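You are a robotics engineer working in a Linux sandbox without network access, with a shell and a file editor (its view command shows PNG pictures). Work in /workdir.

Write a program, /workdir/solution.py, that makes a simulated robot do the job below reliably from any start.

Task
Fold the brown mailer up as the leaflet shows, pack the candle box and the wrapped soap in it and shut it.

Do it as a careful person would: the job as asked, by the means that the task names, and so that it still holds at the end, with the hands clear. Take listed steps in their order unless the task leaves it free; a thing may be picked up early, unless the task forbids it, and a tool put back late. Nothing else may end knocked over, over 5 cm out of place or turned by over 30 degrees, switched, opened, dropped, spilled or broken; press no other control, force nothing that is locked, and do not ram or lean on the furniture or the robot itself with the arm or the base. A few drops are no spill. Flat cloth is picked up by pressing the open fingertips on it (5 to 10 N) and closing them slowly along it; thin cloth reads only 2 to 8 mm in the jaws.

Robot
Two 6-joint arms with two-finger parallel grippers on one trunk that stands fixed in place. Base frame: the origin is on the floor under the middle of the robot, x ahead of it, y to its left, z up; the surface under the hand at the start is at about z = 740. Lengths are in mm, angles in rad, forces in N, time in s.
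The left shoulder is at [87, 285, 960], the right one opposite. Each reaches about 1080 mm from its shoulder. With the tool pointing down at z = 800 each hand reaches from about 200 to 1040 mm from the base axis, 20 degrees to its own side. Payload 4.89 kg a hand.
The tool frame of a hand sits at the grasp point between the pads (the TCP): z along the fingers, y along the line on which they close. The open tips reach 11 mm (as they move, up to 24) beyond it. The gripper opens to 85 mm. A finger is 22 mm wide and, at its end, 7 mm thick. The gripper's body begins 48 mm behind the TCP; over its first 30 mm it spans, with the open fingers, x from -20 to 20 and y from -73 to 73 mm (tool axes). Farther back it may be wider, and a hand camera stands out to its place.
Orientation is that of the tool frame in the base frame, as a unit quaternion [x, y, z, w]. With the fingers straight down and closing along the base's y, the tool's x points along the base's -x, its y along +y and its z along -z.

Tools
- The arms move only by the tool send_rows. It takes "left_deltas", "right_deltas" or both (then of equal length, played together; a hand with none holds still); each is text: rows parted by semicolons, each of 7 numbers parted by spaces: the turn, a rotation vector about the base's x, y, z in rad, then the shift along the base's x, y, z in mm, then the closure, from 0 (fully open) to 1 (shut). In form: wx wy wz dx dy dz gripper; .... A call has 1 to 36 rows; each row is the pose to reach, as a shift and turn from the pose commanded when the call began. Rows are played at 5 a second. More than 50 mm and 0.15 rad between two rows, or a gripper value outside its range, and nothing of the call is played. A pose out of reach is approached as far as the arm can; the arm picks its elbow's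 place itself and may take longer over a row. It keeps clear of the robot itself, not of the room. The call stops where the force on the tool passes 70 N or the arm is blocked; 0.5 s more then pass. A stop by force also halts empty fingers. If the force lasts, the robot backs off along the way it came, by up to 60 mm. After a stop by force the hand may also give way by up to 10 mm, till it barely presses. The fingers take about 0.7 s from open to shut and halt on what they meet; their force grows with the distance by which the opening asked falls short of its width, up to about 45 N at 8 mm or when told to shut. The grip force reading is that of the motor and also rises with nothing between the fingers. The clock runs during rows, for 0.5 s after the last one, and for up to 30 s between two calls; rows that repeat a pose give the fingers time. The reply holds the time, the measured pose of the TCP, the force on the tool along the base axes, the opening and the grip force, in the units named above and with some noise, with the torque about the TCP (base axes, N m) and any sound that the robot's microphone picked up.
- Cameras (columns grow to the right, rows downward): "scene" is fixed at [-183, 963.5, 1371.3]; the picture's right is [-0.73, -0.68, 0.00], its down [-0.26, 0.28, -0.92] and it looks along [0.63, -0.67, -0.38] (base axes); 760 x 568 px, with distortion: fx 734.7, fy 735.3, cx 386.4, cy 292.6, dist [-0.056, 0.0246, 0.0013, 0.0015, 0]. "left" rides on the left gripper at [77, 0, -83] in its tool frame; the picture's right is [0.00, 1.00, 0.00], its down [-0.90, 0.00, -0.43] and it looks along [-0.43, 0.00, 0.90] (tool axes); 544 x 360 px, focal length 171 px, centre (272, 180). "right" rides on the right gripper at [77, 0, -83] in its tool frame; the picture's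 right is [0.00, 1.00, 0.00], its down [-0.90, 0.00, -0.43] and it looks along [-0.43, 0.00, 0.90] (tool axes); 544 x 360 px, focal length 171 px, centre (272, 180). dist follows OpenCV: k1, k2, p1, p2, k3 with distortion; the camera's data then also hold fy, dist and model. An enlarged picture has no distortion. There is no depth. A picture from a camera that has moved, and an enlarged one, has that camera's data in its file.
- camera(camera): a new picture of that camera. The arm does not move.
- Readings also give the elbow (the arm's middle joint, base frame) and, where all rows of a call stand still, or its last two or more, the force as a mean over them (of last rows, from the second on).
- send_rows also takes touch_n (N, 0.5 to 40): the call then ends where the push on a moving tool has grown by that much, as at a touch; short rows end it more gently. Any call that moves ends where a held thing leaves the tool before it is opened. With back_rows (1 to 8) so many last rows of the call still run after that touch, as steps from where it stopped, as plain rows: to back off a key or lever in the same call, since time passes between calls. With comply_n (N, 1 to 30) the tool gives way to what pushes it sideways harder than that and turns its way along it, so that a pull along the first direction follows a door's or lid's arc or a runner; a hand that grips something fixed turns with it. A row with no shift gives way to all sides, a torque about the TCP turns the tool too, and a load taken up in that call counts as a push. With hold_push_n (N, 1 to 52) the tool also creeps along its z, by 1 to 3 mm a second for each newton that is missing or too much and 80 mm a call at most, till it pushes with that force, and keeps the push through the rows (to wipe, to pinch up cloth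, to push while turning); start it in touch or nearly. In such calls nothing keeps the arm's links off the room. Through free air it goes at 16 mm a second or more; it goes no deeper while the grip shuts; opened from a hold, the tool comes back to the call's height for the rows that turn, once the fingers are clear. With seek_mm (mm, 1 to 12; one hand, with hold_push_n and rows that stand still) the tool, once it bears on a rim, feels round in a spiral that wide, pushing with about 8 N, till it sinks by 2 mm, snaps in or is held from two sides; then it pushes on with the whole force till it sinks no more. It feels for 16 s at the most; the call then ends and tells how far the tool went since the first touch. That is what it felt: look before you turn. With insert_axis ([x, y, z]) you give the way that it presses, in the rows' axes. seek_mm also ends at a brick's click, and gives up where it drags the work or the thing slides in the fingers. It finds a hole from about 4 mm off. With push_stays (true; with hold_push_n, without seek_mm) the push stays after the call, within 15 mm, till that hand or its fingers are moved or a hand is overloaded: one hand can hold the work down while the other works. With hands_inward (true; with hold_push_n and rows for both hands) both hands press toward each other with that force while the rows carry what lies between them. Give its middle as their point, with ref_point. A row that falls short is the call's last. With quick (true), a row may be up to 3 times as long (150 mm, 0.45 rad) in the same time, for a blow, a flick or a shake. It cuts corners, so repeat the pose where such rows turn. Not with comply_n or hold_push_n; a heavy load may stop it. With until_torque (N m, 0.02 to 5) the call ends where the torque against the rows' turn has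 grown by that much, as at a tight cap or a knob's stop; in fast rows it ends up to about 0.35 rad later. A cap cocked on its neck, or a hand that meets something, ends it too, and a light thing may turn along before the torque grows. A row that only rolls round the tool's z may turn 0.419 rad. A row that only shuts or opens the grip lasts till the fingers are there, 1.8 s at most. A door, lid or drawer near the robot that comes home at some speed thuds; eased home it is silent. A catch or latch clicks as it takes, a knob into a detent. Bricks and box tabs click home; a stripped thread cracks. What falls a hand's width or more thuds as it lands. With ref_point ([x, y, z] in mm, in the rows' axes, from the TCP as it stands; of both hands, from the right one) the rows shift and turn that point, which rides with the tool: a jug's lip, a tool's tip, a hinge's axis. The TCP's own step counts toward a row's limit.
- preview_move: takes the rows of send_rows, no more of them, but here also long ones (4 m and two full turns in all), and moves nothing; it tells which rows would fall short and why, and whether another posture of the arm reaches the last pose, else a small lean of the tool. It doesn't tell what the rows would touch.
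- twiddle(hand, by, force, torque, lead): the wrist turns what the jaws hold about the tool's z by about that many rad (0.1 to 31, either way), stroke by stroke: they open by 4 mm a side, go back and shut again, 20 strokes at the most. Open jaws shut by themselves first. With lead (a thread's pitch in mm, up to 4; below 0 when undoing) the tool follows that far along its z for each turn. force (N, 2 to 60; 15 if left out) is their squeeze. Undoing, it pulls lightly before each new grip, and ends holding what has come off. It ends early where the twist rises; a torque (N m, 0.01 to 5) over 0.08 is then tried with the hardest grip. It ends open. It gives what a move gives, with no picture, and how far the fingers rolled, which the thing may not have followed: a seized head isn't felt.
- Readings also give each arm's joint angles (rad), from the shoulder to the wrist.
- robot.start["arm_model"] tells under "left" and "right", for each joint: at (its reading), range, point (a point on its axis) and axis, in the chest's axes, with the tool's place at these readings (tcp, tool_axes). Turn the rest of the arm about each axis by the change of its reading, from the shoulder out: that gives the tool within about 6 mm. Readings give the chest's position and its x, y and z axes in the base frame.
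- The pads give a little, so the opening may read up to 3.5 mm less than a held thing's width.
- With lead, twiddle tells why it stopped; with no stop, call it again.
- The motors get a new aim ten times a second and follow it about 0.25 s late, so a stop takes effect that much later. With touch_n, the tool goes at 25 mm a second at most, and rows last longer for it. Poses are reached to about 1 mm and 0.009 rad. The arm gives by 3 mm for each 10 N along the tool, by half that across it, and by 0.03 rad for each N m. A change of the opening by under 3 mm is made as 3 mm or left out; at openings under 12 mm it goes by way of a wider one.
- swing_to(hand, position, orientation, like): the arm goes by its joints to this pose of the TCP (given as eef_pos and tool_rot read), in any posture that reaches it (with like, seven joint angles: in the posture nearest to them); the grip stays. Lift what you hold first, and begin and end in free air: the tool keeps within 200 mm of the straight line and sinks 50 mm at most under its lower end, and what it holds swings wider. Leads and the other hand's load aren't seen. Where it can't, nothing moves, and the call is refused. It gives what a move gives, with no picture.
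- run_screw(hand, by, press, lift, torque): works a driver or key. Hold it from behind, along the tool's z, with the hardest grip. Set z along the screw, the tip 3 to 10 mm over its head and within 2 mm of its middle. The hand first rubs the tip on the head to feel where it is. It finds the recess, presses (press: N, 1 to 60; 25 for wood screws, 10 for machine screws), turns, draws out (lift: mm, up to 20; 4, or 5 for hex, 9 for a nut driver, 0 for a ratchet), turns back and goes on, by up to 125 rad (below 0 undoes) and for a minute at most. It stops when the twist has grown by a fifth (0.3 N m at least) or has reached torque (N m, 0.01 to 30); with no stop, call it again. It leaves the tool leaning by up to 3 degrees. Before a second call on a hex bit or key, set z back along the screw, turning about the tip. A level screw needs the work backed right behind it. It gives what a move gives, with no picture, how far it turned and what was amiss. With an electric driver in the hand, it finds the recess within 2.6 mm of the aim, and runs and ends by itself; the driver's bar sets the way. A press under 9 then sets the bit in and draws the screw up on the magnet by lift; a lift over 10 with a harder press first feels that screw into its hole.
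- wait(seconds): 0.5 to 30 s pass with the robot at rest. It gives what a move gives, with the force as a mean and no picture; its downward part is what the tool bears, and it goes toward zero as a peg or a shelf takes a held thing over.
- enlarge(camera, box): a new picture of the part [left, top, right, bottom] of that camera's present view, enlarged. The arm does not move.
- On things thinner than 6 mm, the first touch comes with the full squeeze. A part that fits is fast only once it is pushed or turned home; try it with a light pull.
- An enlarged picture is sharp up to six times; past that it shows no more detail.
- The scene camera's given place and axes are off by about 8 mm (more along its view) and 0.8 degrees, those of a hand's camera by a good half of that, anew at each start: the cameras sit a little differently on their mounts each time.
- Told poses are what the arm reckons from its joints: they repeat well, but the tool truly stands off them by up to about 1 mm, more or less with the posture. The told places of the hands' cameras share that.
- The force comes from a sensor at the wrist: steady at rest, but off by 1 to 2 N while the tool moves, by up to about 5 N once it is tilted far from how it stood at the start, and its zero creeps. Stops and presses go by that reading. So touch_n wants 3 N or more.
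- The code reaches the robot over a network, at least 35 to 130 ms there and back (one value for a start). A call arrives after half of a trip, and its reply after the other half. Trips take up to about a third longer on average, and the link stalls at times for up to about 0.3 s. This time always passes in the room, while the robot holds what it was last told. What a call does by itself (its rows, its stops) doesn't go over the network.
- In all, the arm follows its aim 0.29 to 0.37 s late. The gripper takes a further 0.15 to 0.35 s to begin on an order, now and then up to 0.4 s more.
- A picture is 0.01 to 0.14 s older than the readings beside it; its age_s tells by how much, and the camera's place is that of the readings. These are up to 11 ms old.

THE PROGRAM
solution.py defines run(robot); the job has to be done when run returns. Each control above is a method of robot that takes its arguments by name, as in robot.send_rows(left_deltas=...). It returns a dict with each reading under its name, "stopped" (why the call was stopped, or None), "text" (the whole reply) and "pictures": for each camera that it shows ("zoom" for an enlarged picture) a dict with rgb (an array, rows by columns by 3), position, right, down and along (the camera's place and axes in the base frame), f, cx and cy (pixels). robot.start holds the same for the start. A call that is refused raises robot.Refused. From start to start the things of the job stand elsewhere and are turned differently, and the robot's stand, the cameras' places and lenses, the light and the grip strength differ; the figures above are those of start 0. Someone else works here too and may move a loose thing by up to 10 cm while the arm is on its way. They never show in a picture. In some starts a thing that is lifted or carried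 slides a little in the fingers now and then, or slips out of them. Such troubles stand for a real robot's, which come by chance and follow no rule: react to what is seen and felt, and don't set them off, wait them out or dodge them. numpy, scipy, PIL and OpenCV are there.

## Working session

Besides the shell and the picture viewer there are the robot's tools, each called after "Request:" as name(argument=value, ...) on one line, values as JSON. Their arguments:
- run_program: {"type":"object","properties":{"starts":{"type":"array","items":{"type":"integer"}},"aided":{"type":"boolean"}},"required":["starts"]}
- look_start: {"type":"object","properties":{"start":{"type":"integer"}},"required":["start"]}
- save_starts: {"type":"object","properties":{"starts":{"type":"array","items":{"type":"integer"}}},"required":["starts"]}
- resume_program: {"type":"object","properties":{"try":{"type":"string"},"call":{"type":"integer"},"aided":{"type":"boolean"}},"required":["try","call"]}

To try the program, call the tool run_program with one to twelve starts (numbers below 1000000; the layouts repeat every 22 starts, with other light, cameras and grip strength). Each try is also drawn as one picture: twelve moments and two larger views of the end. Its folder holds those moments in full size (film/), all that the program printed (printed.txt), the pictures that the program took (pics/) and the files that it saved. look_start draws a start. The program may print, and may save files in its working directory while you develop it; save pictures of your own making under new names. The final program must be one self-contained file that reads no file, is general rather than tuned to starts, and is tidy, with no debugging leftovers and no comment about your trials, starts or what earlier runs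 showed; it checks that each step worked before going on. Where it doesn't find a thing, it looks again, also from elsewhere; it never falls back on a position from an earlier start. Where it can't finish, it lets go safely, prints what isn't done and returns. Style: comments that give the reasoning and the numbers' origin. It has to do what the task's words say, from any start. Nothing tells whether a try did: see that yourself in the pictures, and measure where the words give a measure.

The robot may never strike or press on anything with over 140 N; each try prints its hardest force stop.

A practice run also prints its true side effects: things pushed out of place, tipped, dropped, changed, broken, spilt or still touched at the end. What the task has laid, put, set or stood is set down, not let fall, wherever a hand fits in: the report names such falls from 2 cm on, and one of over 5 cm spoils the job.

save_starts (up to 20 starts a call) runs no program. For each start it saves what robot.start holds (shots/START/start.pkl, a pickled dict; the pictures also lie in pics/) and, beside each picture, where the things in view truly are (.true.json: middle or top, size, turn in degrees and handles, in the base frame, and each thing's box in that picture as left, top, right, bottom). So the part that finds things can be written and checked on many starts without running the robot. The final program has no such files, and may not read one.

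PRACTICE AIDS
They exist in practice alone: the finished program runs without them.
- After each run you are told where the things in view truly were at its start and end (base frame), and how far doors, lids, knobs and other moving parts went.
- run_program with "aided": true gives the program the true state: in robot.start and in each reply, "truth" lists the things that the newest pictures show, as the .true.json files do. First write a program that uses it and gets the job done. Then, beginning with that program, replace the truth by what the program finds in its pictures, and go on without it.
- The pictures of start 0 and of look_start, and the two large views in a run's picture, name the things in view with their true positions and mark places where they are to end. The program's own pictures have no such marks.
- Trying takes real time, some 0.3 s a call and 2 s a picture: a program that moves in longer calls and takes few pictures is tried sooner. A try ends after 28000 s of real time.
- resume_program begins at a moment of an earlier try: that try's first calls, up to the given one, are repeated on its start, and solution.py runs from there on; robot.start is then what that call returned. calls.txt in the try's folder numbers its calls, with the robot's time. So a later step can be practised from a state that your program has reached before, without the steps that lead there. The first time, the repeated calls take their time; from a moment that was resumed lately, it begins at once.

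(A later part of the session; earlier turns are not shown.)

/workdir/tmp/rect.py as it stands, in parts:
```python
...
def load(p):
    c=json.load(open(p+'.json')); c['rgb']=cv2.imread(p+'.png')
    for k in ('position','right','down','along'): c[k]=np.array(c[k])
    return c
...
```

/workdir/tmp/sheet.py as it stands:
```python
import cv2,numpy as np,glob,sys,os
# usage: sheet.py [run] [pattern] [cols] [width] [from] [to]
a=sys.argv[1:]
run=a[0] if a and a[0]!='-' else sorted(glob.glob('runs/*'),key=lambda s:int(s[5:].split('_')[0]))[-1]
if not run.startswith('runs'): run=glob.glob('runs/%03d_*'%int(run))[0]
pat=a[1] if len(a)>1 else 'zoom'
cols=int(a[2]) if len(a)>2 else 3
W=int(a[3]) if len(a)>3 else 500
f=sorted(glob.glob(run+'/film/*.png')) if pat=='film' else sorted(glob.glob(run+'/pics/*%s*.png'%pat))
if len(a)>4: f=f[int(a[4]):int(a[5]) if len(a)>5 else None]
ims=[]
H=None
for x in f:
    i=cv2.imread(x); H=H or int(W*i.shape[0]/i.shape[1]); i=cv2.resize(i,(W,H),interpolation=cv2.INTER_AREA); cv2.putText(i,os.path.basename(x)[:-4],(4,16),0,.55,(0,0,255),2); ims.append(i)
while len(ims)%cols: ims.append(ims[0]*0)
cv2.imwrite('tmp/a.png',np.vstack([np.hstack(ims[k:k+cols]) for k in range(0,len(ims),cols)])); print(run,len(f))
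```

Request:
resume_program(try="012_start2", call=14, aided=true)

```text
start 2: the program ran to its end; ended at 113 s after 35 calls; force stops 0; side effects: farm mailer front is still touched; picture: runs/015_start2/film.png
truly, at the start (base frame, mm): brown mailer middle [634.0, -88.0, 741.0], turned -100.0 degrees; candle box middle [610.0, 306.0, 749.0], turned 125.0 degrees; brown mailer inside top [638.0, -89.0, 743.0], turned -100.0 degrees; wrapped soap middle [623.0, -494.0, 750.0], turned 11.0 degrees; brown mailer left front ear middle [567.0, 59.0, 741.0], turned to -0.0 degrees (shut 90.0, open 0.0); brown mailer right inner wall middle [597.0, -294.0, 741.0], turned to 0.0 degrees (shut 90.0, open 0.0); brown mailer right wall top middle [603.0, -260.0, 741.0], turned to 0.0 degrees (shut 90.0, open 0.0); brown mailer right front ear middle [520.0, -202.0, 741.0], turned to -0.0 degrees (shut 90.0, open 0.0); brown mailer right outer wall middle [609.0, -226.0, 741.0], turned to 0.0 degrees (shut 90.0, open 0.0); brown mailer left wall top middle [665.0, 84.0, 741.0], turned to 0.0 degrees (shut 90.0, open 0.0); brown mailer left outer wall middle [658.0, 50.0, 741.0], turned to 0.0 degrees (shut 90.0, open 0.0); brown mailer left inner wall middle [671.0, 118.0, 741.0], turned to 0.0 degrees (shut 90.0, open 0.0); brown mailer front wall middle [542.0, -72.0, 741.0], turned to 0.0 degrees (shut 90.0, open 0.0); brown mailer right back ear middle [701.0, -234.0, 741.0], turned to 0.0 degrees (shut 90.0, open 0.0); brown mailer left back ear middle [747.0, 26.0, 741.0], turned to 0.0 degrees (shut 90.0, open 0.0); brown mailer back wall middle [726.0, -104.0, 741.0], turned to -0.0 degrees (shut 90.0, open 0.0)
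truly, at the end (base frame, mm): brown mailer middle [526.0, -4.0, 742.0], turned -97.0 degrees; candle box middle [610.0, 306.0, 749.0], turned 125.0 degrees; brown mailer inside top [530.0, -4.0, 743.0], turned -97.0 degrees; wrapped soap middle [623.0, -494.0, 750.0], turned 11.0 degrees; brown mailer front wall middle [457.0, 5.0, 772.0], turned to 74.9 degrees (shut 90.0, open 0.0); brown mailer right front ear middle [440.0, -126.0, 771.0], turned to -1.0 degrees (shut 90.0, open 0.0); brown mailer right outer wall middle [508.0, -143.0, 742.0], turned to 0.1 degrees (shut 90.0, open 0.0); brown mailer right wall top middle [504.0, -177.0, 742.0], turned to 0.0 degrees (shut 90.0, open 0.0); brown mailer left inner wall middle [552.0, 204.0, 742.0], turned to 0.0 degrees (shut 90.0, open 0.0); brown mailer left front ear middle [473.0, 136.0, 771.0], turned to -1.0 degrees (shut 90.0, open 0.0); brown mailer left wall top middle [547.0, 170.0, 742.0], turned to 0.0 degrees (shut 90.0, open 0.0); brown mailer left outer wall middle [543.0, 135.0, 742.0], turned to 0.0 degrees (shut 90.0, open 0.0); brown mailer back wall middle [618.0, -15.0, 742.0], turned to -0.0 degrees (shut 90.0, open 0.0); brown mailer right inner wall middle [500.0, -211.0, 742.0], turned to -0.0 degrees (shut 90.0, open 0.0); brown mailer right back ear middle [600.0, -146.0, 742.0], turned to 0.1 degrees (shut 90.0, open 0.0); brown mailer left back ear middle [633.0, 116.0, 742.0], turned to 0.1 degrees (shut 90.0, open 0.0)
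truly, parts that move: brown mailer left front ear turns from 90 (shut) to 0 (open) degrees: -0 at the start, -5.7 to -0 on the way, -1 at the end; brown mailer right inner wall turns from 90 (shut) to 0 (open) degrees: 0 at the start, 0 to 0 on the way, -0 at the end; brown mailer right wall top turns from 90 (shut) to 0 (open) degrees: 0 at the start, 0 to 0 on the way, 0 at the end; brown mailer right front ear turns from 90 (shut) to 0 (open) degrees: -0 at the start, -5.7 to 0.1 on the way, -1 at the end; brown mailer right outer wall turns from 90 (shut) to 0 (open) degrees: 0 at the start, 0 to 0.1 on the way, 0.1 at the end; brown mailer left wall top turns from 90 (shut) to 0 (open) degrees: 0 at the start, 0 to 0 on the way, 0 at the end; brown mailer left outer wall turns from 90 (shut) to 0 (open) degrees: 0 at the start, 0 to 0.1 on the way, 0 at the end; brown mailer left inner wall turns from 90 (shut) to 0 (open) degrees: 0 at the start, 0 to 0 on the way, 0 at the end
```

```bash
cd /workdir; d=$(ls -d runs/* | tail -1); cat $d/log.txt | sed -E 's/ t=[0-9.]+ r \[[^]]*\]//'
```

```text
under        t=25.7 l [-60.8  -0.1  17.5] F[-1.4 -0.9  0. ] w85 | r [ 55.8 -89.9  24.1] F[-0.1  0.3 -0.3] w85  M[522  -4 741] -97 t0 
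press        t=27.0 l [-60.4  -0.1  16.9] F[-0.8 -6.5 28.9] w86 | r [ 55.9 -90.4  24.4] F[ 0.   0.5 -0.2] w85  M[522  -4 741] -97 t0 
50           F[ 0.9 -3.6 -2.4] w85  M[523  -4 741] -97 t0 FW=46
pinch        F[ 3.4 -2.5  9.4] w3  M[525  -4 741] -96 t0 FW=53
away         F[-0.  -1.6  9.5] w3  M[527  -4 742] -97 t0 FW=53
to 90        F[-0.5  2.3 13.6] w3  M[526  -4 741] -97 t0 FW=88
   torque [ 34.9 -46.1   5. ]
  back       F[-1.  -0.5  9.5] w3  M[526  -4 742] -97 t0 FW=48
  open       F[-0.4  0.6 -0.5] w40  M[527  -4 742] -97 t0 FW=45
             F[-0.1  0.9 -0.2] w40  M[527  -4 742] -97 t0 FW=45
  shut       F[-0.1  1.7  0.7] w3  M[527  -4 742] -97 t0 FW=44
to 90        F[ 0.6 -0.2  1.3] w3  M[527  -4 742] -97 t0 FW=89
   torque [12.2 23.7  3. ]
held         F[-0.3  0.1  1.1] w3  M[527  -4 742] -97 t0 FW=89
   torque [12.9  1.6 10. ]
  back       F[-0.3  0.5 -0.8] w3  M[526  -4 742] -97 t0 FW=49
  open       F[-0.2  0.8 -0.1] w40  M[526  -4 742] -97 t0 FW=49
             F[ 0.1  0.8 -0.1] w40  M[526  -4 742] -97 t0 FW=49
  shut       F[0.3 1.6 0.7] w3  M[526  -4 742] -97 t0 FW=49
to 110       F[0.5 0.3 4.5] w3  M[526  -3 742] -97 t0 FW=110
   torque [11.3  6.4 -5. ]
  back       F[0.8 0.8 1.7] w3  M[526  -4 742] -97 t0 FW=61
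  open       F[ 0.2  0.6 -0.2] w40  M[526  -4 742] -97 t0 FW=58
             F[0.  0.7 0. ] w40  M[526  -4 742] -97 t0 FW=58
  shut       F[-0.   0.4  0. ] w3  M[526  -4 742] -97 t0 FW=58
to 125       F[ 0.5 -0.   1.8] w3  M[527  -3 742] -97 t0 FW=125
   torque [14.7 11.9 -2. ]
  back       F[ 0.3  1.2 -0.1] w3  M[526  -4 742] -97 t0 FW=70
  open       F[-0.2  0.5  0.1] w40  M[526  -4 742] -97 t0 FW=66
             F[ 0.   0.8 -0.1] w40  M[526  -4 742] -97 t0 FW=66
  shut       F[ 0.6  1.  -0.4] w3  M[526  -3 742] -97 t0 FW=66
   pic M[526  -3 742] -97 t0 FW=66
to 140       F[-0.  -1.5  3.5] w3  M[527  -3 742] -97 t0 FW=139 LFE=-6 RFE=-6
   torque [36.  -5.7  1. ]
  back       F[0.1 0.2 2.5] w3  M[526  -4 742] -97 t0 FW=79 LFE=-1 RFE=-1
  open       F[-0.  1.  0.] w40  M[526  -4 742] -97 t0 FW=75 LFE=-1 RFE=-1
             F[ 0.   0.  -0.2] w40  M[526  -4 742] -97 t0 FW=75 LFE=-1 RFE=-1
  shut       F[-0.2  0.5 -0.1] w3  M[526  -4 742] -97 t0 FW=75 LFE=-1 RFE=-1
```

```bash
cd /workdir
cat > dev/kin.py <<'E'
"""Offline models: arm kinematics, gripper point cloud, mailer panels."""
import numpy as np, pickle, cv2
from scipy.spatial.transform import Rotation as R
AM=pickle.load(open('/workdir/shots/0/start.pkl','rb'))['arm_model']; J=[0,1,3,4,5,6]; CH=np.array([0,0,960.])
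def rot(a,t):
    K=np.array([[0,-a[2],a[1]],[a[2],0,-a[0]],[-a[1],a[0],0]]); return np.eye(3)+np.sin(t)*K+(1-np.cos(t))*K@K
class Arm:
    def __init__(s,h):
        m=AM[h]; s.q0=np.array(m['at'])[J]; s.P=np.array(m['point'])[J]+CH; s.A=np.array(m['axis'])[J]; s.A/=np.linalg.norm(s.A,axis=1)[:,None]
        s.tcp=np.array(m['tcp'])+CH; s.Rt=R.from_matrix(np.array(m['tool_axes']).T).as_matrix(); s.rng=np.array(m['range'])[J]; s.q=s.q0.copy()
    def fk(s,q):
        Rm=np.eye(3); t=np.zeros(3); P=[]; A=[]
        for i in range(6):
            P.append(Rm@s.P[i]+t); A.append(Rm@s.A[i]); r=rot(s.A[i],q[i]-s.q0[i]); t=t+Rm@(s.P[i]-r@s.P[i]); Rm=Rm@r
        return Rm@s.tcp+t,Rm@s.Rt,np.array(P),np.array(A)
    def ik(s,p,Rm,q=None,n=40):
        q=(s.q if q is None else q).copy()
        for _ in range(n):
            t,r,P,A=s.fk(q); e=np.r_[(p-t)/300,R.from_matrix(Rm@r.T).as_rotvec()]
            if np.abs(e).max()<3e-4: break
            Jm=np.r_[np.cross(A,t-P).T/300,A.T]; dq=np.linalg.solve(Jm.T@Jm+1e-4*np.eye(6),Jm.T@e); dq*=min(1,.3/np.abs(dq).max())
            q=np.clip(q+dq,s.rng[:,0],s.rng[:,1])
        s.q=q; return q,np.linalg.norm(e)*300
    def caps(s,q):
        t,r,P,A=s.fk(q); z=r[:,2]; wc=t-242*z; u=A[1]*np.sign(A[1]@(P[1]-P[0])); w2=P[4]
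        return [(P[1],P[2]+u*((P[1]-P[2])@u),58),(P[2],P[3],42),(P[3]-u*45,w2,42),(w2-(wc-w2)*.5,wc,42),(wc-z*50,t-100*z,42)]
def segd(a,b,c,d):
    A=a+np.linspace(0,1,14)[:,None]*(b-a); v=d-c; k=np.clip((A-c)@v/(v@v),0,1); return np.linalg.norm(A-c-k[:,None]*v,axis=1).min()
def box(c,h,n=5.):
    g=[np.linspace(-x,x,max(2,int(np.ceil(2*x/n))+1)) for x in h]; P=np.stack(np.meshgrid(*g,indexing='ij'),-1).reshape(-1,3)
    return P[(np.abs(np.abs(P)-h)<1e-6).any(1)]+c
def link(a,b,hx,ht):
    a,b=np.array(a),np.array(b); L=np.linalg.norm(b-a); u=(b-a)/L; P=box([0,0,0],np.array([hx,ht,L/2+ht*.7]),6)
    return np.c_[P[:,0],(a+b)/2+P[:,2:3]*u+P[:,1:2]*np.array([u[1],-u[0]])]
def cyl(r,z0,z1):
    a,z=np.meshgrid(np.linspace(0,2*np.pi,30),np.arange(z0,z1+1,7.)); return np.c_[r*np.cos(a).ravel(),r*np.sin(a).ravel(),z.ravel()]
_G={}
def gripper(w):
    w=round(w)
    if w not in _G:
        dz=np.sqrt(57.5**2-(w/2-5.5)**2)-44; an=0.8*(1-w/85); T=138.4
        D=np.array([30.6,54.9-T]); E=D+rot([0,0,1],an)[:2,:2]@[31.5,-3.8]; F=np.array([w/2+25.7,98.4-T+dz]); S=np.array([w/2+7.7,104.9-T+dz])
        pad=np.r_[box([0,w/2+3.5,11+dz-18.75],np.array([11,3.5,18.75]),3.5),box([0,w/2+10,4+dz-17],np.array([7.5,3.2,17]),4)]
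        lk=np.r_[link(D,E,10,6),link(E,F,12,5.5),link([13.2,60.9-T],S,19.5,5),link(F,S,13,6)]
        m=np.array([1,-1,1]); ca=rot([0,1,0],-0.444)
        body=np.r_[lk,lk*m,box([0,0,-63],np.array([18,28,15]),6),cyl(38,-200,-80),box([0,0,-16],np.array([17,17,17]),6)@ca.T+[77,0,-83],box([60,0,-112],np.array([22,7,8]),7),box([-50,0,-112],np.array([12,21,22]),7)]
        _G[w]=dict(padp=pad,padm=pad*m,body=body)
    return _G[w]
def sdf_poly(Q,poly):
    a=poly; b=np.roll(poly,-1,0); v=b-a; d=Q[:,None]-a; k=np.clip((d*v).sum(2)/(v*v).sum(1),0,1); dist=np.linalg.norm(d-k[...,None]*v,axis=2).min(1)
    c=((a[:,1]>Q[:,1:2])!=(b[:,1]>Q[:,1:2]))&(Q[:,:1]<v[:,0]*(Q[:,1:2]-a[:,1])/(v[:,1]+1e-12)+a[:,0]); return np.where(c.sum(1)%2,-dist,dist)
def panel_dist(P,Rm,t,poly):
    Q=(P-t)@Rm; lo,hi=poly.min(0),poly.max(0)
    rough=np.linalg.norm(np.c_[np.maximum(0,np.maximum(lo-Q[:,:2],Q[:,:2]-hi)),np.maximum(0,np.abs(Q[:,2])-1.5)],axis=1)
    Q=Q[rough<rough.min()+25]; a=sdf_poly(Q[:,:2],poly); b=np.abs(Q[:,2])-1.5
    return (np.hypot(np.maximum(a,0),np.maximum(b,0))+np.minimum(np.maximum(a,b),0)).min()
if __name__=='__main__':
    for h,q,p in (('left',[0.29,0.881,0.77,2.066,1.688,0.265],[899.5,60.2,1020.1]),('right',[-0.251,-0.091,1.922,1.831,1.571,-0.251],[519.9,-400,1040.3])):
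        a=Arm(h); print(a.fk(np.array(q))[0],p, a.caps(np.array(q)))
E
python3 dev/kin.py | cut -c1-600
```

```text
[ 898.90154221   59.35901489 1019.48174239] [899.5, 60.2, 1020.1] [(array([ 20.50192837, 287.74538822, 960.        ]), array([ 334.63318387,  194.00375067, 1230.44634226]), 58), (array([ 372.09932376,  319.55399568, 1230.44634226]), array([ 746.55641539,  207.77066246, 1199.14805245]), 42), (array([ 759.4243732 ,  250.89160473, 1199.14805245]), array([ 710.19667946,   86.08159463, 1199.12873019]), 42), (array([ 666.33201523,   99.14375596, 1178.98906713]), array([ 797.92600792,   59.95727199, 1239.40805633]), 42), (array([ 777.06329422,   60.08087883, 1284.84737739]), array([ 857.17611482,   5
[ 519.58310793 -399.58620438 1040.37288581] [519.9, -400, 1040.3] [(array([  94.34476108, -286.30318857,  960.        ]), array([  56.88277735, -276.6964936 , 1383.26233548]), 58), (array([  24.3276114 , -403.64765635, 1383.26233548]), array([ 391.21281957, -497.66224155, 1282.38988238]), 42), (array([ 380.03477357, -541.25181929, 1282.38988238]), array([ 422.81841045, -374.65172726, 1282.38987235]), 42), (array([ 374.42791779, -362.2146846 , 1282.39836966]), array([ 519.59939577, -399.52581258, 1282.37287773]), 42), (array([ 519.60276103, -399.51333493, 1332.37287606]), array([ 519.58983844, 
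```

View /workdir/runs/015_start2/film/10_104s.png

```text
The path /workdir/runs/015_start2/film/10_104s.png does not exist. Please provide a valid path.
```

```bash
cd /workdir; ls; ls dev tmp runs | head -100; cat dev/lib0.py
```

```text
dev
pics
runs
shots
solution.py
start0
tmp
dev:
e1.py
e10.py
e2.py
e3.py
e4.py
e5.py
e6.py
e7.py
e8.py
e9.py
kin.py
lib0.py

runs:
003_start1
004_start1
005_start2
006_start2
007_start2
008_start2
009_start2
010_start2
011_start2
012_start2
013_start2
014_start2
015_start2

tmp:
a.png
geo.py
m0.png
m1.png
m2.png
m3.png
mont.py
rect.py
sheet.py
top.py
import numpy as np, cv2, pickle
from scipy.spatial.transform import Rotation as R
np.set_printoptions(precision=1,suppress=True,linewidth=220)
LOG=open('log.txt','w')
def log(*a): print(*a,file=LOG,flush=True)
def unit(v): v=np.array(v,float); return v/np.linalg.norm(v)
def frame(z,x):
    z=unit(z); x=np.array(x,float); x=unit(x-z*(x@z)); return R.from_matrix(np.c_[x,np.cross(z,x),z])
def tip_reach(w):
    return 11+np.sqrt(57.5**2-(w/2-5.5)**2)-44.0
class Bot:
    def __init__(s,robot):
        s.r=robot; st=robot.start; s.last=st; s.T={}; s.hands=('left','right')
        s.cmd={h:[np.array(st[h+'_eef_pos']),R.from_quat(st[h+'_tool_rot']),1-min(85,st[h+'_grip_width'])/85] for h in ('left','right')}
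        s.note(st)
    def note(s,o):
        for t in o.get('truth') or []: s.T[t['name'].replace('brown mailer ','')]=t
        s.fresh=[t['name'].replace('brown mailer ','') for t in o.get('truth') or []]
    def angles(s):
        ab=lambda n:''.join(w[0] for w in n.split()).upper()
        m=s.T.get('brown mailer',{})
        return 'M%s %.0f t%s '%(np.array(m.get('centre')).astype(int),m.get('yaw'),m.get('tilt'))+' '.join('%s=%.0f'%(ab(n),s.T[n]['now']) for n in sorted(s.fresh) if 'now' in s.T[n] and abs(s.T[n]['now'])>0.6)
    def show(s,tag=''):
        o=s.last
        log('%-12s t=%.1f'%(tag,o.get('time',0)),' | '.join('%s %s F%s w%.0f'%(h[0],s.tom(np.array(o[h+'_eef_pos'])),s.M.inv().apply(o[h+'_ft_force']),o[h+'_grip_width']) for h in s.hands),'STOP' if o['stopped'] else '',s.angles())
    def setm(s):
        m=s.T['brown mailer']; s.o=np.array([m['centre'][0],m['centre'][1],740.]); s.M=R.from_euler('z',m['yaw'],degrees=True)
    def tom(s,p): return s.M.inv().apply(p-s.o)
    def pose(s,tip,z,x,w,finger=0):
        """tip: point in the mailer frame; returns TCP pose"""
        r=s.M*frame(z,x)
        p=s.o+s.M.apply(np.array(tip,float))-r.apply([0,finger*w/2,tip_reach(w)])
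        return [p,r,1-w/85]
    def go(s,left=None,right=None,step=40,tag='',hold=0,**kw):
        W={h:w for h,w in (('left',left),('right',right)) if w is not None}
        n=len(next(iter(W.values()))); rows={h:[] for h in W}; cur={h:s.cmd[h] for h in W}
        for k in range(n):
            m=1
            for h in W:
                m=max(m,int(np.ceil(np.linalg.norm(W[h][k][0]-cur[h][0])/step)),int(np.ceil((W[h][k][1]*cur[h][1].inv()).magnitude()/0.14)))
            for h in W:
                a,b=cur[h],W[h][k]; rv=(b[1]*a[1].inv()).as_rotvec()
                rows[h]+=[[a[0]+(b[0]-a[0])*j/m,R.from_rotvec(rv*j/m)*a[1],a[2]+(b[2]-a[2])*j/m] for j in range(1,m+1)]; cur[h]=b
        for h in W: rows[h]+=[rows[h][-1]]*hold
        N=len(rows[h])
        for i in range(0,N,36):
            arg={h+'_deltas':';'.join(' '.join('%.4f'%v for v in np.r_[(q[1]*s.cmd[h][1].inv()).as_rotvec(),q[0]-s.cmd[h][0],np.clip(q[2],0,1)]) for q in rows[h][i:i+36]) for h in W}
            o=s.r.send_rows(**arg,**kw); s.last=o; s.note(o)
            for h in W: s.cmd[h]=list(rows[h][i:i+36][-1])
            extra=[l for l in o['text'].split('\n') if not l.startswith(('time','left_','right_','chest','left joints','right joints'))]
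            extra=[l for l in extra if 'changed by as much as was asked' not in l]
            if extra: log('   >>',extra)
            if o['stopped'] or 'hold_push_n' in kw:
                for h in W: s.cmd[h][0]=np.array(o[h+'_eef_pos']); s.cmd[h][1]=R.from_quat(o[h+'_tool_rot'])
                break
        s.show(tag); return o
    def pic(s,cam='scene',at=None,half=200):
        if at is None: o=s.r.camera(camera=cam)
        else:
            c=s.r.start['pictures']['scene'] if 'pictures' in s.r.start and 'scene' in s.r.start['pictures'] else s.r.camera(camera='scene')['pictures']['scene']
            d=s.o+s.M.apply(at)-c['position']; z=d@c['along']; u=c['cx']+c['f']*(d@c['right'])/z; v=c['cy']+c['f']*(d@c['down'])/z; k=half*c['f']/z
            o=s.r.enlarge(camera='scene',box=[int(max(0,u-k)),int(max(0,v-k*.75)),int(min(759,u+k)),int(min(567,v+k*.75))])
        s.note(o); log('   pic',s.angles()); return o
def lean(dx,dy):
    """tool z for a body leaning by dx, dy degrees toward +x, +y"""
    return unit([-np.tan(np.radians(dx)),-np.tan(np.radians(dy)),-1])
```

```bash
cd /workdir; cat dev/e10.py; cat dev/kin.py; cat tmp/sheet.py tmp/rect.py
```

```text
def run(robot):
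    b=Bot(robot); b.setm()
    def G(a,w,off=0,r=30,x=45):
        t=np.radians(a); u=np.array([0,-np.cos(t),np.sin(t)]); n=np.array([0,np.sin(t),np.cos(t)])
        return b.pose(np.array([x,-61.5,1.5])+r*u+off*n,-u,[1,0,0],w,0)
    P=lambda y,z,a=35: b.pose([55,y,z],lean(0,-a),[1,0,0],85,1)
    def A(a):
        t=np.radians(a)
        return P(-61.5-62.5*np.cos(t)-1.5*np.sin(t)+12*.574,1.5+62.5*np.sin(t)-1.5*np.cos(t)-12*.819)
    b.go(right=[P(-150,0),P(-130,-10),P(-118,-9)],tag='under')
    c=b.cmd['left']; b.go(left=[[c[0]+[0,0,-12],c[1],c[2]]],hold=2,tag='press')
    b.hands=('right',)
    b.go(right=[A(a) for a in (5,10,20,30,40,50)],step=8,tag='50')
    b.go(right=[G(55,85,41,45)]+[G(55,w,w/2-1.5,45-15*(85-w)/85) for w in (70,55,40,25,12)]+[G(55,0)],step=8,hold=4,tag='pinch')
    b.go(left=[b.pose([-200,0,150],lean(-10,0),[-1,0,0],85)],tag='away')
    for top,wait in ((90,0),(90,30),(110,0),(125,0),(140,0)):
        now=b.T['front wall']['now']
        b.go(right=[G(a,0) for a in np.linspace(now,top,8)],step=8,hold=3,tag='to %d'%top); log('   torque',b.M.inv().apply(b.last['right_torque'])*100)
        if wait: b.go(right=[G(top,0)],hold=wait*3,tag='held'); log('   torque',b.M.inv().apply(b.last['right_torque'])*100)
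        rest=0.6*top-5
        b.go(right=[G(a,0) for a in np.linspace(top,rest,6)],step=8,tag='  back'); b.setm()
        b.go(right=[G(rest,40)],hold=6,tag='  open'); b.setm()
        b.go(right=[G(b.T['front wall']['now'],40)]); b.go(right=[G(b.T['front wall']['now'],0)],hold=5,tag='  shut')
        if top==125: b.pic(at=[0,-60,20],half=150)
"""Offline models: arm kinematics, gripper point cloud, mailer panels."""
import numpy as np, pickle, cv2
from scipy.spatial.transform import Rotation as R
AM=pickle.load(open('/workdir/shots/0/start.pkl','rb'))['arm_model']; J=[0,1,3,4,5,6]; CH=np.array([0,0,960.])
def rot(a,t):
    K=np.array([[0,-a[2],a[1]],[a[2],0,-a[0]],[-a[1],a[0],0]]); return np.eye(3)+np.sin(t)*K+(1-np.cos(t))*K@K
class Arm:
    def __init__(s,h):
        m=AM[h]; s.q0=np.array(m['at'])[J]; s.P=np.array(m['point'])[J]+CH; s.A=np.array(m['axis'])[J]; s.A/=np.linalg.norm(s.A,axis=1)[:,None]
        s.tcp=np.array(m['tcp'])+CH; s.Rt=R.from_matrix(np.array(m['tool_axes']).T).as_matrix(); s.rng=np.array(m['range'])[J]; s.q=s.q0.copy()
    def fk(s,q):
        Rm=np.eye(3); t=np.zeros(3); P=[]; A=[]
        for i in range(6):
            P.append(Rm@s.P[i]+t); A.append(Rm@s.A[i]); r=rot(s.A[i],q[i]-s.q0[i]); t=t+Rm@(s.P[i]-r@s.P[i]); Rm=Rm@r
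        return Rm@s.tcp+t,Rm@s.Rt,np.array(P),np.array(A)
    def ik(s,p,Rm,q=None,n=40):
        q=(s.q if q is None else q).copy()
        for _ in range(n):
            t,r,P,A=s.fk(q); e=np.r_[(p-t)/300,R.from_matrix(Rm@r.T).as_rotvec()]
            if np.abs(e).max()<3e-4: break
            Jm=np.r_[np.cross(A,t-P).T/300,A.T]; dq=np.linalg.solve(Jm.T@Jm+1e-4*np.eye(6),Jm.T@e); dq*=min(1,.3/np.abs(dq).max())
            q=np.clip(q+dq,s.rng[:,0],s.rng[:,1])
        s.q=q; return q,np.linalg.norm(e)*300
    def caps(s,q):
        t,r,P,A=s.fk(q); z=r[:,2]; wc=t-242*z; u=A[1]*np.sign(A[1]@(P[1]-P[0])); w2=P[4]
        return [(P[1],P[2]+u*((P[1]-P[2])@u),58),(P[2],P[3],42),(P[3]-u*45,w2,42),(w2-(wc-w2)*.5,wc,42),(wc-z*50,t-100*z,42)]
def segd(a,b,c,d):
    A=a+np.linspace(0,1,14)[:,None]*(b-a); v=d-c; k=np.clip((A-c)@v/(v@v),0,1); return np.linalg.norm(A-c-k[:,None]*v,axis=1).min()
def box(c,h,n=5.):
    g=[np.linspace(-x,x,max(2,int(np.ceil(2*x/n))+1)) for x in h]; P=np.stack(np.meshgrid(*g,indexing='ij'),-1).reshape(-1,3)
    return P[(np.abs(np.abs(P)-h)<1e-6).any(1)]+c
def link(a,b,hx,ht):
    a,b=np.array(a),np.array(b); L=np.linalg.norm(b-a); u=(b-a)/L; P=box([0,0,0],np.array([hx,ht,L/2+ht*.7]),6)
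    return np.c_[P[:,0],(a+b)/2+P[:,2:3]*u+P[:,1:2]*np.array([u[1],-u[0]])]
def cyl(r,z0,z1):
    a,z=np.meshgrid(np.linspace(0,2*np.pi,30),np.arange(z0,z1+1,7.)); return np.c_[r*np.cos(a).ravel(),r*np.sin(a).ravel(),z.ravel()]
_G={}
def gripper(w):
    w=round(w)
    if w not in _G:
        dz=np.sqrt(57.5**2-(w/2-5.5)**2)-44; an=0.8*(1-w/85); T=138.4
        D=np.array([30.6,54.9-T]); E=D+rot([0,0,1],an)[:2,:2]@[31.5,-3.8]; F=np.array([w/2+25.7,98.4-T+dz]); S=np.array([w/2+7.7,104.9-T+dz])
        pad=np.r_[box([0,w/2+3.5,11+dz-18.75],np.array([11,3.5,18.75]),3.5),box([0,w/2+10,4+dz-17],np.array([7.5,3.2,17]),4)]
        lk=np.r_[link(D,E,10,6),link(E,F,12,5.5),link([13.2,60.9-T],S,19.5,5),link(F,S,13,6)]
        m=np.array([1,-1,1]); ca=rot([0,1,0],-0.444)
        body=np.r_[lk,lk*m,box([0,0,-63],np.array([18,28,15]),6),cyl(38,-200,-80),box([0,0,-16],np.array([17,17,17]),6)@ca.T+[77,0,-83],box([60,0,-112],np.array([22,7,8]),7),box([-50,0,-112],np.array([12,21,22]),7)]
        _G[w]=dict(padp=pad,padm=pad*m,body=body)
    return _G[w]
def sdf_poly(Q,poly):
    a=poly; b=np.roll(poly,-1,0); v=b-a; d=Q[:,None]-a; k=np.clip((d*v).sum(2)/(v*v).sum(1),0,1); dist=np.linalg.norm(d-k[...,None]*v,axis=2).min(1)
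    c=((a[:,1]>Q[:,1:2])!=(b[:,1]>Q[:,1:2]))&(Q[:,:1]<v[:,0]*(Q[:,1:2]-a[:,1])/(v[:,1]+1e-12)+a[:,0]); return np.where(c.sum(1)%2,-dist,dist)
def panel_dist(P,Rm,t,poly):
    Q=(P-t)@Rm; lo,hi=poly.min(0),poly.max(0)
    rough=np.linalg.norm(np.c_[np.maximum(0,np.maximum(lo-Q[:,:2],Q[:,:2]-hi)),np.maximum(0,np.abs(Q[:,2])-1.5)],axis=1)
    Q=Q[rough<rough.min()+25]; a=sdf_poly(Q[:,:2],poly); b=np.abs(Q[:,2])-1.5
    return (np.hypot(np.maximum(a,0),np.maximum(b,0))+np.minimum(np.maximum(a,b),0)).min()
if __name__=='__main__':
    for h,q,p in (('left',[0.29,0.881,0.77,2.066,1.688,0.265],[899.5,60.2,1020.1]),('right',[-0.251,-0.091,1.922,1.831,1.571,-0.251],[519.9,-400,1040.3])):
        a=Arm(h); print(a.fk(np.array(q))[0],p, a.caps(np.array(q)))
import cv2,numpy as np,glob,sys,os
# usage: sheet.py [run] [pattern] [cols] [width] [from] [to]
a=sys.argv[1:]
run=a[0] if a and a[0]!='-' else sorted(glob.glob('runs/*'),key=lambda s:int(s[5:].split('_')[0]))[-1]
if not run.startswith('runs'): run=glob.glob('runs/%03d_*'%int(run))[0]
pat=a[1] if len(a)>1 else 'zoom'
cols=int(a[2]) if len(a)>2 else 3
W=int(a[3]) if len(a)>3 else 500
f=sorted(glob.glob(run+'/film/*.png')) if pat=='film' else sorted(glob.glob(run+'/pics/*%s*.png'%pat))
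if len(a)>4: f=f[int(a[4]):int(a[5]) if len(a)>5 else None]
ims=[]
H=None
for x in f:
    i=cv2.imread(x); H=H or int(W*i.shape[0]/i.shape[1]); i=cv2.resize(i,(W,H),interpolation=cv2.INTER_AREA); cv2.putText(i,os.path.basename(x)[:-4],(4,16),0,.55,(0,0,255),2); ims.append(i)
while len(ims)%cols: ims.append(ims[0]*0)
cv2.imwrite('tmp/a.png',np.vstack([np.hstack(ims[k:k+cols]) for k in range(0,len(ims),cols)])); print(run,len(f))
import cv2, numpy as np, json
def load(p):
    c=json.load(open(p+'.json')); c['rgb']=cv2.imread(p+'.png')
    for k in ('position','right','down','along'): c[k]=np.array(c[k])
    return c
def proj(c,P):
    d=P-c['position']; z=d@c['along']; x=d@c['right']/z; y=d@c['down']/z
    if 'dist' in c:
        k1,k2,p1,p2,k3=c['dist']; r2=x*x+y*y; f=1+k1*r2+k2*r2*r2+k3*r2**3
        x,y=x*f+2*p1*x*y+p2*(r2+2*x*x), y*f+p1*(r2+2*y*y)+2*p2*x*y
    return np.stack([c['cx']+c['f']*x,c['cy']+c.get('fy',c['f'])*y],-1)
def rect(c,ctr,yaw,z,s=2.5,xr=(-260,260),yr=(-150,320)):
    a=np.radians(yaw); u=np.array([np.cos(a),np.sin(a),0]); v=np.array([-np.sin(a),np.cos(a),0])
    X,Y=np.meshgrid(np.arange(xr[0],xr[1],1/s),np.arange(yr[1],yr[0],-1/s))
    P=np.array([ctr[0],ctr[1],z])+X[...,None]*u+Y[...,None]*v
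    q=proj(c,P).astype(np.float32)-0.5
    return cv2.remap(c['rgb'],q[...,0],q[...,1],cv2.INTER_CUBIC)
if __name__=='__main__':
    out=None
    for n in ('004','005','006','007','008'):
        im=rect(load('runs/004_start1/pics/%s_zoom'%n),(719,64),-27,743)
        if out is None: out=im
        else:
            m=cv2.erode((im.max(2)>0).astype(np.uint8),np.ones((9,9)))>0; out[m]=im[m]
    for x in range(-250,251,50): cv2.line(out,(int((x+260)*2.5),0),(int((x+260)*2.5),2000),(255,255,255),1); cv2.putText(out,str(x),(int((x+260)*2.5),12),0,.4,(0,0,255))
    for y in range(-150,321,50): cv2.line(out,(0,int((320-y)*2.5)),(2000,int((320-y)*2.5)),(255,255,255),1); cv2.putText(out,str(y),(0,int((320-y)*2.5)),0,.4,(0,0,255))
    cv2.imwrite('tmp/a.png',out)
```

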